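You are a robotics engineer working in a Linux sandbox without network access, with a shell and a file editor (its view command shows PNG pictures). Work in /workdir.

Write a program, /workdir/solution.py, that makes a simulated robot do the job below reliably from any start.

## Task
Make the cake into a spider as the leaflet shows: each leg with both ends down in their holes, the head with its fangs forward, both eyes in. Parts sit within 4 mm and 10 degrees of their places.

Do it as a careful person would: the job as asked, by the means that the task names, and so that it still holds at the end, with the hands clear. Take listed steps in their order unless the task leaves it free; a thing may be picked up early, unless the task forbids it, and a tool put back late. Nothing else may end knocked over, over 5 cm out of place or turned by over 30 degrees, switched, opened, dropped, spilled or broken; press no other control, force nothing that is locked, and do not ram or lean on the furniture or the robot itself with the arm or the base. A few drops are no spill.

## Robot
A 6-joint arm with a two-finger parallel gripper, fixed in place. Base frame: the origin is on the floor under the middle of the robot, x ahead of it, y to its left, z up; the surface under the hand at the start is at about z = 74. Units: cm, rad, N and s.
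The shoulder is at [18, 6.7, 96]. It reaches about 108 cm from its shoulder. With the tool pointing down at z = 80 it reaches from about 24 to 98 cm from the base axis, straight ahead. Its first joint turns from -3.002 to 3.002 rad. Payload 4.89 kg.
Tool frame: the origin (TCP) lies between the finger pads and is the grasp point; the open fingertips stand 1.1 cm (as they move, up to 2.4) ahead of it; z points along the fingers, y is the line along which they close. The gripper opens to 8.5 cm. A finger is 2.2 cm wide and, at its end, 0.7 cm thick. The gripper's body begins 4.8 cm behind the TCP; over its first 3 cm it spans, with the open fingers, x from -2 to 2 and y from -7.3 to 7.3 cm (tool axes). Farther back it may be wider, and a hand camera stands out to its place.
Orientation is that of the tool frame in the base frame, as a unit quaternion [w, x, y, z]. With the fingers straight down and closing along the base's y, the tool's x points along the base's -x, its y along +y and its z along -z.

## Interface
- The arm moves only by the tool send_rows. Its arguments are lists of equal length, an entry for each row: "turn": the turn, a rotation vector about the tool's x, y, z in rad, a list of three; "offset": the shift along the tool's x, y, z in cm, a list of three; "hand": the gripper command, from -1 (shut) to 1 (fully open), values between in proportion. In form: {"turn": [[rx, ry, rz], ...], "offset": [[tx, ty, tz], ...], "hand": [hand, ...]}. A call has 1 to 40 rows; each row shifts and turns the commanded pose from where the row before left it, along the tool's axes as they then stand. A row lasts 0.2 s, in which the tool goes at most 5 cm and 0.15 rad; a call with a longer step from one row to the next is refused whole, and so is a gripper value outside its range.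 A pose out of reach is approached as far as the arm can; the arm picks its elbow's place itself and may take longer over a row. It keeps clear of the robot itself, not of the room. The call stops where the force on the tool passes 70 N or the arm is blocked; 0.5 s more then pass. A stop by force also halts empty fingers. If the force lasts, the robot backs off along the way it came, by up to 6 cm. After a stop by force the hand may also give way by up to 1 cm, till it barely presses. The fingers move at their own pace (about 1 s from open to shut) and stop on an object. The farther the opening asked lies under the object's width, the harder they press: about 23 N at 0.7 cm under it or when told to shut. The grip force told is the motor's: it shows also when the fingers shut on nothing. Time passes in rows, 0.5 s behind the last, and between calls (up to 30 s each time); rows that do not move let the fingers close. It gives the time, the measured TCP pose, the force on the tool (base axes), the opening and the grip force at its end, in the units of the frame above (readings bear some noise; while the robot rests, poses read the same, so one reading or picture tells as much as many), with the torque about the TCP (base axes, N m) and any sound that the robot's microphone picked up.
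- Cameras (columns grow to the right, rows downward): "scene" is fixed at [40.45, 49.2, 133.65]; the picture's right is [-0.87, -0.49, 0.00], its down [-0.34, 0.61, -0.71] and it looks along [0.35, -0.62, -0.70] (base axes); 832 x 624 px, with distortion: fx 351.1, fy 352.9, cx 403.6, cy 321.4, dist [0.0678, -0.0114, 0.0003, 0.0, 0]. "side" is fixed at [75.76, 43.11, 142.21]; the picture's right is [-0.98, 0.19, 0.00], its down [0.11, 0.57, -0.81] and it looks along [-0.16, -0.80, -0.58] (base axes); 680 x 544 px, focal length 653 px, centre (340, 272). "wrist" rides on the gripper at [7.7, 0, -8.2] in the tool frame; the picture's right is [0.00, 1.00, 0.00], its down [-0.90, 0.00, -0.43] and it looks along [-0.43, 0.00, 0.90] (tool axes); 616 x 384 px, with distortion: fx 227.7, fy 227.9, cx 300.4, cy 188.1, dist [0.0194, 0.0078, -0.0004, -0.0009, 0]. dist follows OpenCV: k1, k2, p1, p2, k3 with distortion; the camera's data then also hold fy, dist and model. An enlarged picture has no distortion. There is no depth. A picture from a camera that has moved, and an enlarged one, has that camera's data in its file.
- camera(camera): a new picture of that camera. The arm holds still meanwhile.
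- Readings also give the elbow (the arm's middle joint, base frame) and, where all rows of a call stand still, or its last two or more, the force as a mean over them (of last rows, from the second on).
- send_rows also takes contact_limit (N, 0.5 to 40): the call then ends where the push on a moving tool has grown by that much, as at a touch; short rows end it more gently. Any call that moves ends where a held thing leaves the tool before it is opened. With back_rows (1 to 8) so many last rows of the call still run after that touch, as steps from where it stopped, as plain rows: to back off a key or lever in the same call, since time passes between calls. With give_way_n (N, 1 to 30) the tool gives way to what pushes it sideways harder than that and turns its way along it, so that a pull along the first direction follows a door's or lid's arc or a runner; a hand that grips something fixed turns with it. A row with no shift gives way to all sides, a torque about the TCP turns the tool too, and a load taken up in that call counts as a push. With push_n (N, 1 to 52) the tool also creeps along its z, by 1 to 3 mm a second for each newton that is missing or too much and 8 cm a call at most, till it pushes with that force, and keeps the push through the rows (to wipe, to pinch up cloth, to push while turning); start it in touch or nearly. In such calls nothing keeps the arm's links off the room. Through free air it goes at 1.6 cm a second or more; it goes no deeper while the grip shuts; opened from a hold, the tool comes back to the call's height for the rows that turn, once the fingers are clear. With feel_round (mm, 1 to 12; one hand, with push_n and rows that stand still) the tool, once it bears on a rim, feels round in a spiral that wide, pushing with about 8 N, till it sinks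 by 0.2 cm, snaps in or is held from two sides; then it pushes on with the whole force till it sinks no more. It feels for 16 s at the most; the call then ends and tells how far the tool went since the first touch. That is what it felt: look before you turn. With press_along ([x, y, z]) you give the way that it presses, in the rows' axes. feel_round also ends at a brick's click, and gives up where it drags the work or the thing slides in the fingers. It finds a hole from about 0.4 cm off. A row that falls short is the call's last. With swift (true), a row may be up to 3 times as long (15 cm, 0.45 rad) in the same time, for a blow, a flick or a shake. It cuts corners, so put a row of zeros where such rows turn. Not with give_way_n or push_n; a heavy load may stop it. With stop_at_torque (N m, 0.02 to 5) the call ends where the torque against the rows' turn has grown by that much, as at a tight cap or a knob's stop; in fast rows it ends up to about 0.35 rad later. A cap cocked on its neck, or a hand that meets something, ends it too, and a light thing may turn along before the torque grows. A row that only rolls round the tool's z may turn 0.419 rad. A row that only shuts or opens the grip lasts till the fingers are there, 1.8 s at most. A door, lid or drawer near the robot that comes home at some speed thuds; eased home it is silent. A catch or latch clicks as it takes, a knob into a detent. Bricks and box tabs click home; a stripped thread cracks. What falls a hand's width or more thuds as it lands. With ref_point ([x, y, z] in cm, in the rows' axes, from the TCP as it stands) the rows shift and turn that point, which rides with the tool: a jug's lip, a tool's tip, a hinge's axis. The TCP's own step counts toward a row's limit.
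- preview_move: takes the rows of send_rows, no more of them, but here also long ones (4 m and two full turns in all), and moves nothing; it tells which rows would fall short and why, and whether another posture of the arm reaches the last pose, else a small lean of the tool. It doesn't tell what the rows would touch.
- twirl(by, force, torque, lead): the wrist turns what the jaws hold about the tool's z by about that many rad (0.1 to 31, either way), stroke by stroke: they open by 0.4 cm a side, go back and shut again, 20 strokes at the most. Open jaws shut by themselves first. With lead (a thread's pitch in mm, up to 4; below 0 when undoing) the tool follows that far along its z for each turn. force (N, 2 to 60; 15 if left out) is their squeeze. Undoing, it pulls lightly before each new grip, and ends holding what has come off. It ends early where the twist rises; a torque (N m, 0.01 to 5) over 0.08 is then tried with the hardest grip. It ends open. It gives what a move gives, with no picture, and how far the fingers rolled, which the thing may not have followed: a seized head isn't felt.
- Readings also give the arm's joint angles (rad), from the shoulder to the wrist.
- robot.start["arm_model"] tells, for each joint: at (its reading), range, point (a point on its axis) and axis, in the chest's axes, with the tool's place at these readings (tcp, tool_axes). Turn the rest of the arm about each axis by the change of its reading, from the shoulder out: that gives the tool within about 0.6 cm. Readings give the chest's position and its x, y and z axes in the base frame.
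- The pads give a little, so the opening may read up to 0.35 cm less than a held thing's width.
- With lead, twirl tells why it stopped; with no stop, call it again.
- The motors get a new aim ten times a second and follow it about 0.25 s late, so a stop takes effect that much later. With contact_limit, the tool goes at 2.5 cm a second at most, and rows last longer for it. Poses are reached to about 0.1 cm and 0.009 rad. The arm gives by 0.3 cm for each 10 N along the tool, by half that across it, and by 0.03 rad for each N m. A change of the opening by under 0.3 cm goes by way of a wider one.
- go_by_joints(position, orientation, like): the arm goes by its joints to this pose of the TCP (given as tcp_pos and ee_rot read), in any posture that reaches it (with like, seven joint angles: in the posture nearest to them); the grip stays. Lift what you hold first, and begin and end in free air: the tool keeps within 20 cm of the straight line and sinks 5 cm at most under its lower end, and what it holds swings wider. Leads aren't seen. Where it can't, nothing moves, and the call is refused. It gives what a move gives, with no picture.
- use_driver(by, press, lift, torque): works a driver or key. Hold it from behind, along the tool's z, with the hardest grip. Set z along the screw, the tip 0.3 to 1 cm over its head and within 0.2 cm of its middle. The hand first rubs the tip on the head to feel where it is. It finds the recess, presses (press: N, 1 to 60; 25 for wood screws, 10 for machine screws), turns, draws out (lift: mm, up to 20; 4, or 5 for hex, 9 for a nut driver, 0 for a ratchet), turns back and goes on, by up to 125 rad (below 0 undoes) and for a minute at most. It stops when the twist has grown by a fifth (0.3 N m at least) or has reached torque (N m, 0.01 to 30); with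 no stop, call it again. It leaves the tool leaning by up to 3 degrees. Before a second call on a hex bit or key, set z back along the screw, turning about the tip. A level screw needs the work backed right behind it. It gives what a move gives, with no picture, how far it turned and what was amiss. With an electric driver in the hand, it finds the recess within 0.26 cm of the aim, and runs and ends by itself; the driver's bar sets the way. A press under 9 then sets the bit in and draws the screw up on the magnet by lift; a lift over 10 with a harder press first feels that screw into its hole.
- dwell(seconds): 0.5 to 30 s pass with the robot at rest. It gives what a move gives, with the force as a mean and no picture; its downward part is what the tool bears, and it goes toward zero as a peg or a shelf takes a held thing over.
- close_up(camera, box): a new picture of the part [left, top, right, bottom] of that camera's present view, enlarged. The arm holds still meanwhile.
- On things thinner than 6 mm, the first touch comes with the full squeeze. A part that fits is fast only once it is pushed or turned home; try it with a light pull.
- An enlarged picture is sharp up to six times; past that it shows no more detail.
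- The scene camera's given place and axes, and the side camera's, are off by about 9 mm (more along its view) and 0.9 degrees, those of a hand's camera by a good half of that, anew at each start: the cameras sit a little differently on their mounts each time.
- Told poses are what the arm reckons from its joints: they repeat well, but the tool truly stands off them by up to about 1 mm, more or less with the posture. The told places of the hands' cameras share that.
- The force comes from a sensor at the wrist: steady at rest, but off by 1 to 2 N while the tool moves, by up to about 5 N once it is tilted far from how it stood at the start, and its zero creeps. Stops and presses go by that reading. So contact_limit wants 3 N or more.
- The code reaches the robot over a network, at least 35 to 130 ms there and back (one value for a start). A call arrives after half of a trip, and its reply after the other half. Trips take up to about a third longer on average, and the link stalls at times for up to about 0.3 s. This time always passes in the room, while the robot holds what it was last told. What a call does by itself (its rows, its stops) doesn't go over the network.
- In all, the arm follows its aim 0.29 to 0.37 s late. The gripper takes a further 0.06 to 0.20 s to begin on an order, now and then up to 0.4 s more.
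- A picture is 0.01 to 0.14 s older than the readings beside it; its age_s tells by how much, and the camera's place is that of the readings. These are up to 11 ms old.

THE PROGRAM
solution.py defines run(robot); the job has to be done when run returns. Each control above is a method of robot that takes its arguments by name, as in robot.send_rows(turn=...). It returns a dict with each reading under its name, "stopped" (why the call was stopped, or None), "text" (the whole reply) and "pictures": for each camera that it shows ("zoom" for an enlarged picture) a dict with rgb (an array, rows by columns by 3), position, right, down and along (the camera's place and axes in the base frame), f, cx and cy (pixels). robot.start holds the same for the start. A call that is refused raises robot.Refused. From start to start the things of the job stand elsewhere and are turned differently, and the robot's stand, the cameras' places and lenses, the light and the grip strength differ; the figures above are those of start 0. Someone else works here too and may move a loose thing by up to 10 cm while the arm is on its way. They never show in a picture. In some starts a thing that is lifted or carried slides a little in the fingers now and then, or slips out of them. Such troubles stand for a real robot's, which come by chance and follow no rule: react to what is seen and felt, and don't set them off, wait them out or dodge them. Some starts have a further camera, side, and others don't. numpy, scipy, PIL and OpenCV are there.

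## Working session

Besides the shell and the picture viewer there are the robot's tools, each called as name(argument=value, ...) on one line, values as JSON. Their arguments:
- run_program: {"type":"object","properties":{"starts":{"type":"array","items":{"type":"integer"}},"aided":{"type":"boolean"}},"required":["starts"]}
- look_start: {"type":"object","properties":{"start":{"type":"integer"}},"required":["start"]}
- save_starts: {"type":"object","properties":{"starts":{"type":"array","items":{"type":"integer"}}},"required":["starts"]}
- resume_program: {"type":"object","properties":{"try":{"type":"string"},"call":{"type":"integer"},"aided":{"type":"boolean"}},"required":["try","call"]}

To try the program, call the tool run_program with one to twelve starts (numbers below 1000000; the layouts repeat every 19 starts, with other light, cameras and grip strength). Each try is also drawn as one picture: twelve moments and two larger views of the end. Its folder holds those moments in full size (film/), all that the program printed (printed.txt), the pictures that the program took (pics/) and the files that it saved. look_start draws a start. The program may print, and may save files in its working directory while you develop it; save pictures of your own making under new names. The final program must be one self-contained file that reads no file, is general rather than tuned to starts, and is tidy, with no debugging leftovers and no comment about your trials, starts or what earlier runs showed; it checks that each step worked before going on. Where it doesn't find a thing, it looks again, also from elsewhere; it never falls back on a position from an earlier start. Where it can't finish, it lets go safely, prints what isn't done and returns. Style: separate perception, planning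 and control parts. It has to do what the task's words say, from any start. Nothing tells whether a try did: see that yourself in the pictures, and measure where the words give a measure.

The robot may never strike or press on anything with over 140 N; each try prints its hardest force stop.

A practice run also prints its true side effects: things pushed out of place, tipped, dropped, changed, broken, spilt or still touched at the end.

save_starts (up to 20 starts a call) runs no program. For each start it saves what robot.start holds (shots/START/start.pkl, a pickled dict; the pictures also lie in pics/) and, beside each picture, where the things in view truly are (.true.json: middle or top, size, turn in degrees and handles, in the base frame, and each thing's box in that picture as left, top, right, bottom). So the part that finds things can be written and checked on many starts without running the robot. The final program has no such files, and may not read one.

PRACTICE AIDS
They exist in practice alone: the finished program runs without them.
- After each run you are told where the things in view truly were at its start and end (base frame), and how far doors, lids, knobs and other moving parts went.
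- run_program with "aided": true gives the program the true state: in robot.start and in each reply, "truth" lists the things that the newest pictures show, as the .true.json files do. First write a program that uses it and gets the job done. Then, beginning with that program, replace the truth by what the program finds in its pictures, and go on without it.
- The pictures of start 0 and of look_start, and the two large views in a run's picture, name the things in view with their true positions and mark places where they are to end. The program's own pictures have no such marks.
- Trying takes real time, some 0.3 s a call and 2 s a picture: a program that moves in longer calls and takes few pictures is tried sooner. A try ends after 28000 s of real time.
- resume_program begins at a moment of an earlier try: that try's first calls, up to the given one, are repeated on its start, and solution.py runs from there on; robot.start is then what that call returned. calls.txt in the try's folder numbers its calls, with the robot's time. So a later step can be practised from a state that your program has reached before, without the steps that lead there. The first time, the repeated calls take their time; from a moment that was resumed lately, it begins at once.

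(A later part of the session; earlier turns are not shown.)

```bash
cd /workdir && sed -n 1,200p runs/006_start2/solution.py | tail -90; cut -c1-220 runs/006_start2/printed.txt | head -70
```

```text
        T,O=s.rows(np.array(p,float),R,step,rs)
        for i in range(0,len(T),40):
            s.last=s.r.send_rows(turn=T[i:i+40],offset=O[i:i+40],hand=[s.hand]*len(T[i:i+40]),**kw)
        return s.last
    def grip(s,h):
        s.hand=h
        s.last=s.r.send_rows(turn=[[0,0,0]],offset=[[0,0,0]],hand=[h]); return s.last
def save(name,obj):
    pickle.dump(obj,open(name+'.pkl','wb'))
CAMR=np.array([[0,1,0],[-0.9022,0,-0.4312],[-0.4312,0,0.9022]]).T
def view_pose(target,yaw,tilt,dist,row_ang=0.0):
    """tool pose such that ray at row_ang (rad, + = down in picture) hits target at dist; tilt about tool y"""
    R=down(yaw)@Rot.from_rotvec([0,tilt,0]).as_matrix()
    d=R@CAMR@np.array([0,np.sin(row_ang),np.cos(row_ang)])
    c=np.array(target)-dist*d
    return c-R@CAM,R
def proj(pic,P):
    P=np.atleast_2d(P)-pic['position']
    X=np.stack([P@pic['right'],P@pic['down'],P@pic['along']],1)
    x=X[:,:2]/X[:,2:]
    if 'dist' in pic:
        k1,k2,p1,p2,k3=pic['dist']; r2=(x**2).sum(1); g=1+k1*r2+k2*r2**2+k3*r2**3
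        x=np.stack([x[:,0]*g+2*p1*x[:,0]*x[:,1]+p2*(r2+2*x[:,0]**2),x[:,1]*g+p1*(r2+2*x[:,1]**2)+2*p2*x[:,0]*x[:,1]],1)
    return x*[pic['f'],pic.get('fy',pic['f'])]+[pic['cx'],pic['cy']]
def wrist_now(a):
    w=dict(a.r.start['pictures']['wrist']); R0=q2R(a.r.start['ee_rot']); p0=np.array(a.r.start['tcp_pos'])
    T=a.R@R0.T
    for k in('right','down','along'): w[k]=T@w[k]
    w['position']=a.p+T@(w['position']-p0); return w
def zoom(a,target,rad,cam='wrist'):
    w=wrist_now(a) if cam=='wrist' else a.r.start['pictures'][cam]
    u=proj(w,target)[0]; h=rad*w['f']/((np.array(target)-w['position'])@w['along']); H,W=w['rgb'].shape[:2]
    hw=h*W/H
    box=[int(max(0,u[0]-hw)),int(max(0,u[1]-h)),int(min(W,u[0]+hw)),int(min(H,u[1]+h))]
    r=a.r.close_up(camera=cam,box=box); pic=dict(r['pictures']['zoom']); pic['tcp']=np.array(r.get('tcp_pos',a.p)); pic['q']=r.get('ee_rot',a.last['ee_rot']); pic['joints']=a.last['joint angles']; pic['keys']=list(r); pic['box']=box
    return pic
def tool(yaw,lean=(0,0)):
    return Rot.from_rotvec([lean[0],lean[1],0]).as_matrix()@down(yaw)
def split(R,p):
    z=R[:,2]; ax=np.cross([0,0,-1.],z); s=np.linalg.norm(ax); lean=ax/max(s,1e-9)*np.arctan2(s,-z[2])
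    x=Rot.from_rotvec(-lean).apply(R[:,0]); yaw=np.arctan2(x[1],x[0])
    mid=np.arctan2(p[1],p[0])-np.arcsin(min(1,15/np.hypot(p[0],p[1])))+np.pi
    return np.array([mid+(yaw-mid+np.pi)%(2*np.pi)-np.pi,lean[0],lean[1]])
class Arm2(Arm):
    def rows(s,p,R,step=4.5,rs=0.14):
        p0,R0=s.p,s.R; a0,a1=split(R0,p0),split(R,p)
        n=int(max(1,np.ceil(1.5*np.linalg.norm(p-p0)/step),np.ceil(1.5*np.linalg.norm(a1-a0)/rs)))
        t=np.arange(n+1)/n; t=t*t*(3-2*t); T=[];O=[]
        Rs=[tool(*(lambda a:(a[0],a[1:]))(a0+k*(a1-a0))) for k in t]
        for i in range(n):
            T.append(Rot.from_matrix(Rs[i].T@Rs[i+1]).as_rotvec().tolist()); O.append((Rs[i].T@(p-p0)*(t[i+1]-t[i])).tolist())
        return T+[[0,0,0]]*2,O+[[0,0,0]]*2
def hv(w): return w/4.26-1
def run(robot):
    a=Arm2(robot); out=[]
    T=robot.start['truth']; B=[t for t in T if t['name']=='cake board'][0]
    by=np.radians(B['yaw']-90); fw=np.array([np.cos(by),np.sin(by),0]); C=np.array(B['centre'])*[1,1,0]+1.2*fw+[0,0,80.2]
    def log(tag,r,tgt=None): print(tag,None if tgt is None else (np.array(r['tcp_pos'])-tgt).round(2),r['ft_force'],r['opening'],r['finger_force'],(r['stopped'] or '')[:60],end=' | ')
    def near(name,P,r):
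        c=[t for t in r['truth'] if t['name']==name]
        if not c: return None
        t=min(c,key=lambda t:np.linalg.norm(np.array(t['centre'])-P)); return t['centre'],t['yaw'],t['tilt']
    def snap(tag,P,rad,cam):
        z=zoom(a,P,rad,cam); z['tag']=tag; out.append(z)
    W=iter([1.65,1.6,1.55,1.5,1.45,1.4,1.3,1.15])
    for name,kx,kz,span,angs in (('short chocolate leg',3.15,3.43,5.65,[86,114,-86,-114]),('long chocolate leg',4.05,4.53,7.25,[58,142,-58,-142])):
        for t,ang in zip([t for t in T if t['name']==name],angs):
            w=next(W); print('\nW',w,t['centre'])
            y=np.radians(t['yaw']); d=np.array([np.cos(y),np.sin(y),0])
            K=np.array(t['centre'])*[1,1,0]+(kx-span/2)*d+[0,0,80.2+kz]; G=K+[0,0,1.5]; R=down(y)
            a.move(G+[0,0,9],R,hand=hv(3.2)); a.move(G,R,step=2)
            a.grip(hv(2.1)); log('grip',a.grip(hv(w)),G); log('dw',robot.dwell(seconds=1))
            log('lift',a.move(G+[0,0,2.5],R,step=.5)); 
            a.move(G+[0,0,9],R)
            y=by+np.radians(ang); d=np.array([np.cos(y),np.sin(y),0]); K=C+(5.3+kx)*d+[0,0,kz]; G=K+[0,0,1.5]; R=down(y)
            a.move(G+[0,0,9],R); log('hover',a.move(G+[0,0,2.2],R),G)
            snap(f'hover {w}',K+[0,0,-2],5,'wrist'); r=robot.camera(camera='wrist'); print('\n   truth',near(name,K,r),(C+(5.3+span/2)*d).round(2),round(np.degrees(y)))
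            log('down',a.move(G+[0,0,.1],R,step=.25,contact_limit=3),G)
            log('open',a.grip(hv(3.0)),G)
            a.move(G+[0,0,9],R); r=robot.camera(camera='wrist'); print('\n   truth',near(name,K,r))
    t=[t for t in T if 'head' in t['name']][0]; y=np.radians(t['yaw']-90); H=np.array(t['centre'])*[1,1,0]+[0,0,t['foot_top_z'][1]]
    G=H+[0,0,-1.4+2.1]; R=down(y+np.radians(45)); a.move(G+[0,0,20],R,hand=hv(6.5)); a.move(G,R,step=2); a.grip(hv(5.4)); log('grip',a.grip(hv(4.85)),G)
    a.move(G+[0,0,20],R); H=C+4*fw+[0,0,2.1]; G=H+[0,0,.7]; R=down(by+np.radians(45)); a.move(G+[0,0,15],R); log('hover',a.move(G+[0,0,2.6],R),G); snap('hover',H+[0,0,2.6],4,'wrist');snap('hover',H+[0,0,2.6],5,'side')
    log('down',a.move(G,R,step=.25,contact_limit=3),G); snap('in',H,8,'side'); log('open',a.grip(hv(5.7)),G); a.move(G+[0,0,12],R); r=robot.camera(camera='wrist'); print('\n   truth',near(t['name'],H,r),H)
    for t,s,w in zip([t for t in T if 'eye' in t['name']],(1,-1),(1.78,1.7)):
        G=np.array(t['centre'])*[1,1,0]+[0,0,75.5+2.35]; R=down(by+np.pi/2); a.move(G+[0,0,18],R,hand=hv(3.5)); a.move(G,R,step=2); a.grip(hv(2.4)); log('grip',a.grip(hv(w)),G)
        a.move(G+[0,0,18],R); E=H+.2*fw+s*1.15*np.cross([0,0,1],fw); G=E+[0,0,.3+2.35]; a.move(G+[0,0,12],R); log('hover',a.move(G+[0,0,2],R),G); snap('hover',E+[0,0,2],3,'wrist');snap('hover',E+[0,0,2],5,'side')
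        log('down',a.move(G-[0,0,.2],R,step=.25,contact_limit=3),G); log('open',a.grip(hv(3)),G); a.move(G+[0,0,12],R); r=robot.camera(camera='wrist'); print('\n   truth',near(t['name'],E,r),E)
    snap('end',C,12,'side'); snap('end',C,12,'wrist')
    save('geo',out)

W 1.65 [82.9, 1.9, 79.6]
grip [ 0.01  0.02 -0.03] [0.3, 0.0, 0.4] 1.68 0.1  | dw None [0.1, 0.1, 0.4] 1.68 0.0  | lift None [0.4, -0.4, -0.3] 1.68 0.3  | hover [ 0.01 -0.    2.25] [0.3, 0.4, -0.1] 1.68 0.3  | 
   truth ([54.0, -27.2, 81.9], -139.0, 0) [ 54.02 -27.18  80.2 ] -139
down [ 0.03 -0.01  0.11] [-0.2, -0.4, 0.5] 1.68 0.2  | open [ 0.03 -0.01  0.11] [0.1, -0.6, 0.7] 2.95 0.1  | 
   truth ([54.0, -27.2, 79.6], -139.0, 0)

W 1.6 [77.6, -6.1, 79.6]
grip [0.   0.06 0.01] [0.4, 0.0, 0.1] 1.6 1.2  | dw None [-0.1, 0.1, 0.3] 1.6 0.9  | lift None [-0.2, 0.4, -0.4] 1.6 0.6  | hover [0.02 0.04 2.21] [-0.3, 0.3, 0.6] 1.6 1.3  | 
   truth ([57.4, -29.2, 81.8], -112.0, 1) [ 57.24 -29.44  80.2 ] -111
down [-0.02 -0.02  0.82] [0.1, -0.4, 0.2] 1.6 1.0 stopped in row 10: the force on the tool changed by as much  | open [-0.02 -0.02  0.83] [-0.2, -0.3, 0.3] 3.0 0.1  | 
   truth ([56.7, -29.2, 80.0], -121.0, 14)

W 1.55 [43.4, -43.3, 79.6]
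grip [-0.   -0.03  0.03] [-0.3, 0.4, 0.1] 1.6 0.1 stopped in row 1: the held thing left the tool; the commande | dw None [-0.1, 0.1, 0.0] 1.6 0.0  | lift None [0.0, 0.3, 0.3] 1.6 0.1  | hover [-0.01  0.05  2.25] [0.4, 0.
   truth ([56.7, -29.2, 80.0], -121.0, 14) [ 65.48 -15.72  80.2 ] -311
down [0.06 0.04 0.09] [0.1, -0.2, 0.3] 1.6 0.2  | open [0.06 0.04 0.1 ] [0.4, -0.3, 0.6] 3.0 0.1  | 
   truth ([56.7, -29.2, 80.0], -121.0, 14)

W 1.5 [37.1, -50.6, 79.6]
grip [ 0.01 -0.01 -0.03] [-0.2, 0.2, 0.7] 1.55 1.7  | dw None [-0.3, -0.1, 0.7] 1.55 1.0  | lift None [-0.7, 0.3, 0.1] 1.55 1.2  | hover [-0.05 -0.01  2.23] [0.2, 0.0, 0.6] 1.55 1.3  | 
   truth ([65.5, -17.4, 82.7], 34.0, 44) [ 67.74 -18.94  80.2 ] -339
down [-0.03 -0.01  0.12] [-0.3, -0.2, 0.5] 1.55 1.3  | open [-0.03 -0.01  0.12] [-0.3, -0.2, 0.6] 3.04 0.0  | 
   truth ([71.9, -18.6, 76.4], 159.0, 88)

W 1.45 [84.8, 6.4, 80.2]
grip [-0.05  0.04  0.  ] [-0.1, 0.3, 0.6] 1.53 1.8  | dw None [0.1, 0.7, 0.7] 1.53 1.5  | lift None [-0.1, 0.5, -0.1] 1.53 1.6  | hover [0.01 0.04 2.18] [0.4, -0.2, 0.7] 1.53 1.6  | 
   truth ([51.6, -23.8, 82.4], -167.0, 0) [ 51.46 -23.86  80.2 ] -167
down [-0.04 -0.01  0.12] [0.2, -0.2, 0.3] 1.53 1.3  | open [-0.03 -0.01  0.12] [0.1, 0.0, 0.3] 3.0 0.1  | 
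   truth ([51.5, -23.9, 80.2], -167.0, 0)

W 1.4 [79.6, -1.6, 80.2]
grip [0.04 0.01 0.06] [0.2, -0.2, 0.7] 1.53 1.6  | dw None [0.3, -0.4, 0.5] 1.53 1.5  | lift None [-0.2, -0.1, 0.0] 1.53 1.6  | hover [-0.01  0.    2.18] [0.4, 0.2, -0.2] 1.53 2.0  | 
   truth ([61.3, -30.6, 82.3], -83.0, 1) [ 61.24 -30.71  80.2 ] -83
down [ 0.01 -0.01  0.15] [0.1, -0.3, 0.2] 1.53 1.6  | open [ 0.02 -0.02  0.14] [-0.2, -0.4, 0.1] 2.95 0.0  | 
   truth ([61.3, -30.7, 80.2], -83.0, 0)

W 1.3 [46.0, -39.2, 80.2]
grip [-0.04 -0.02  0.01] [0.4, -0.1, 0.8] 1.44 3.4  | dw None [0.3, -0.3, 0.9] 1.44 3.5  | lift None [0.5, 0.3, -0.8] 1.44 3.1  | hover [0.03 0.02 2.16] [-0.1, 0.1, 1.0] 1.44 3.5  | 
   truth ([62.1, -13.2, 82.3], 77.0, 1) [ 62.16 -13.16  80.2 ] -283
down [-0.01  0.03  0.18] [0.5, 0.0, 0.3] 1.44 3.2  | open [-0.01  0.03  0.18] [0.3, 0.3, 0.5] 3.0 0.1  | 
   truth ([62.1, -13.2, 80.2], 77.0, 0)

W 1.15 [39.7, -46.4, 80.2]
grip [ 0.09 -0.05  0.05] [0.5, 0.0, 0.6] 1.36 6.0  | dw None [0.4, 0.2, 0.3] 1.36 3.4  | lift None [0.5, -0.3, -0.7] 1.36 4.0  | hover [-0.   -0.07  2.24] [0.2, -0.4, 0.1] 1.36 4.4  | 
   truth ([69.1, -22.9, 82.4], -8.0, 1) [ 69.01 -22.94  80.2 ] -367
down [-0.    0.04  0.12] [0.3, -0.9, 0.3] 1.36 4.7  | open [-0.    0.04  0.12] [0.2, -0.6, 0.3] 3.0 0.1  | 
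   truth ([68.9, -22.9, 80.2], -7.0, 0)
grip [ 0.02 -0.06  0.01] [0.1, 0.4, -0.5] 4.91 0.1 stopped in row 1: the held thing left the tool; the commande | hover [0.07 0.02 2.62] [0.1, -0.5, 0.2] 4.89 0.8  | down [-0.02 -0.01  0.  ] [0.4, -0.2, 0.5] 4.89 0.2  | 
   truth ([57.3, -19.0, 80.6], -135.0, 0) [ 57.32304474 -19.02304474  82.3       ]
grip [0.06 0.08 0.  ] [0.5, -0.6, 0.4] 1.81 0.0  | hover [-0.02 -0.04  2.1 ] [0.7, -0.6, 0.2] 1.81 0.0  | down [-0.04 -0.04  0.  ] [-0.2, -0.1, 0.4] 1.81 0.1 stopped in row 14: the force on the tool changed by as much  |
   truth ([26.7, -35.0, 75.5], 123.0, 0) [ 56.36845058 -19.69479618  82.3       ]
grip [ 0.14 -0.09  0.26] [2.0, 0.2, 9.8] 1.76 1.5  | hover [-0.   -0.05  2.03] [0.6, 0.0, 0.5] 1.72 1.1  | down [-0.02 -0.02  0.38] [0.2, 0.1, 0.8] 1.76 1.0 stopped in row 11: the force on the tool changed by as much  | 
   truth ([57.9, -18.1, 82.8], 125.0, 0) [ 57.99479618 -18.06845058  82.3       ]
```

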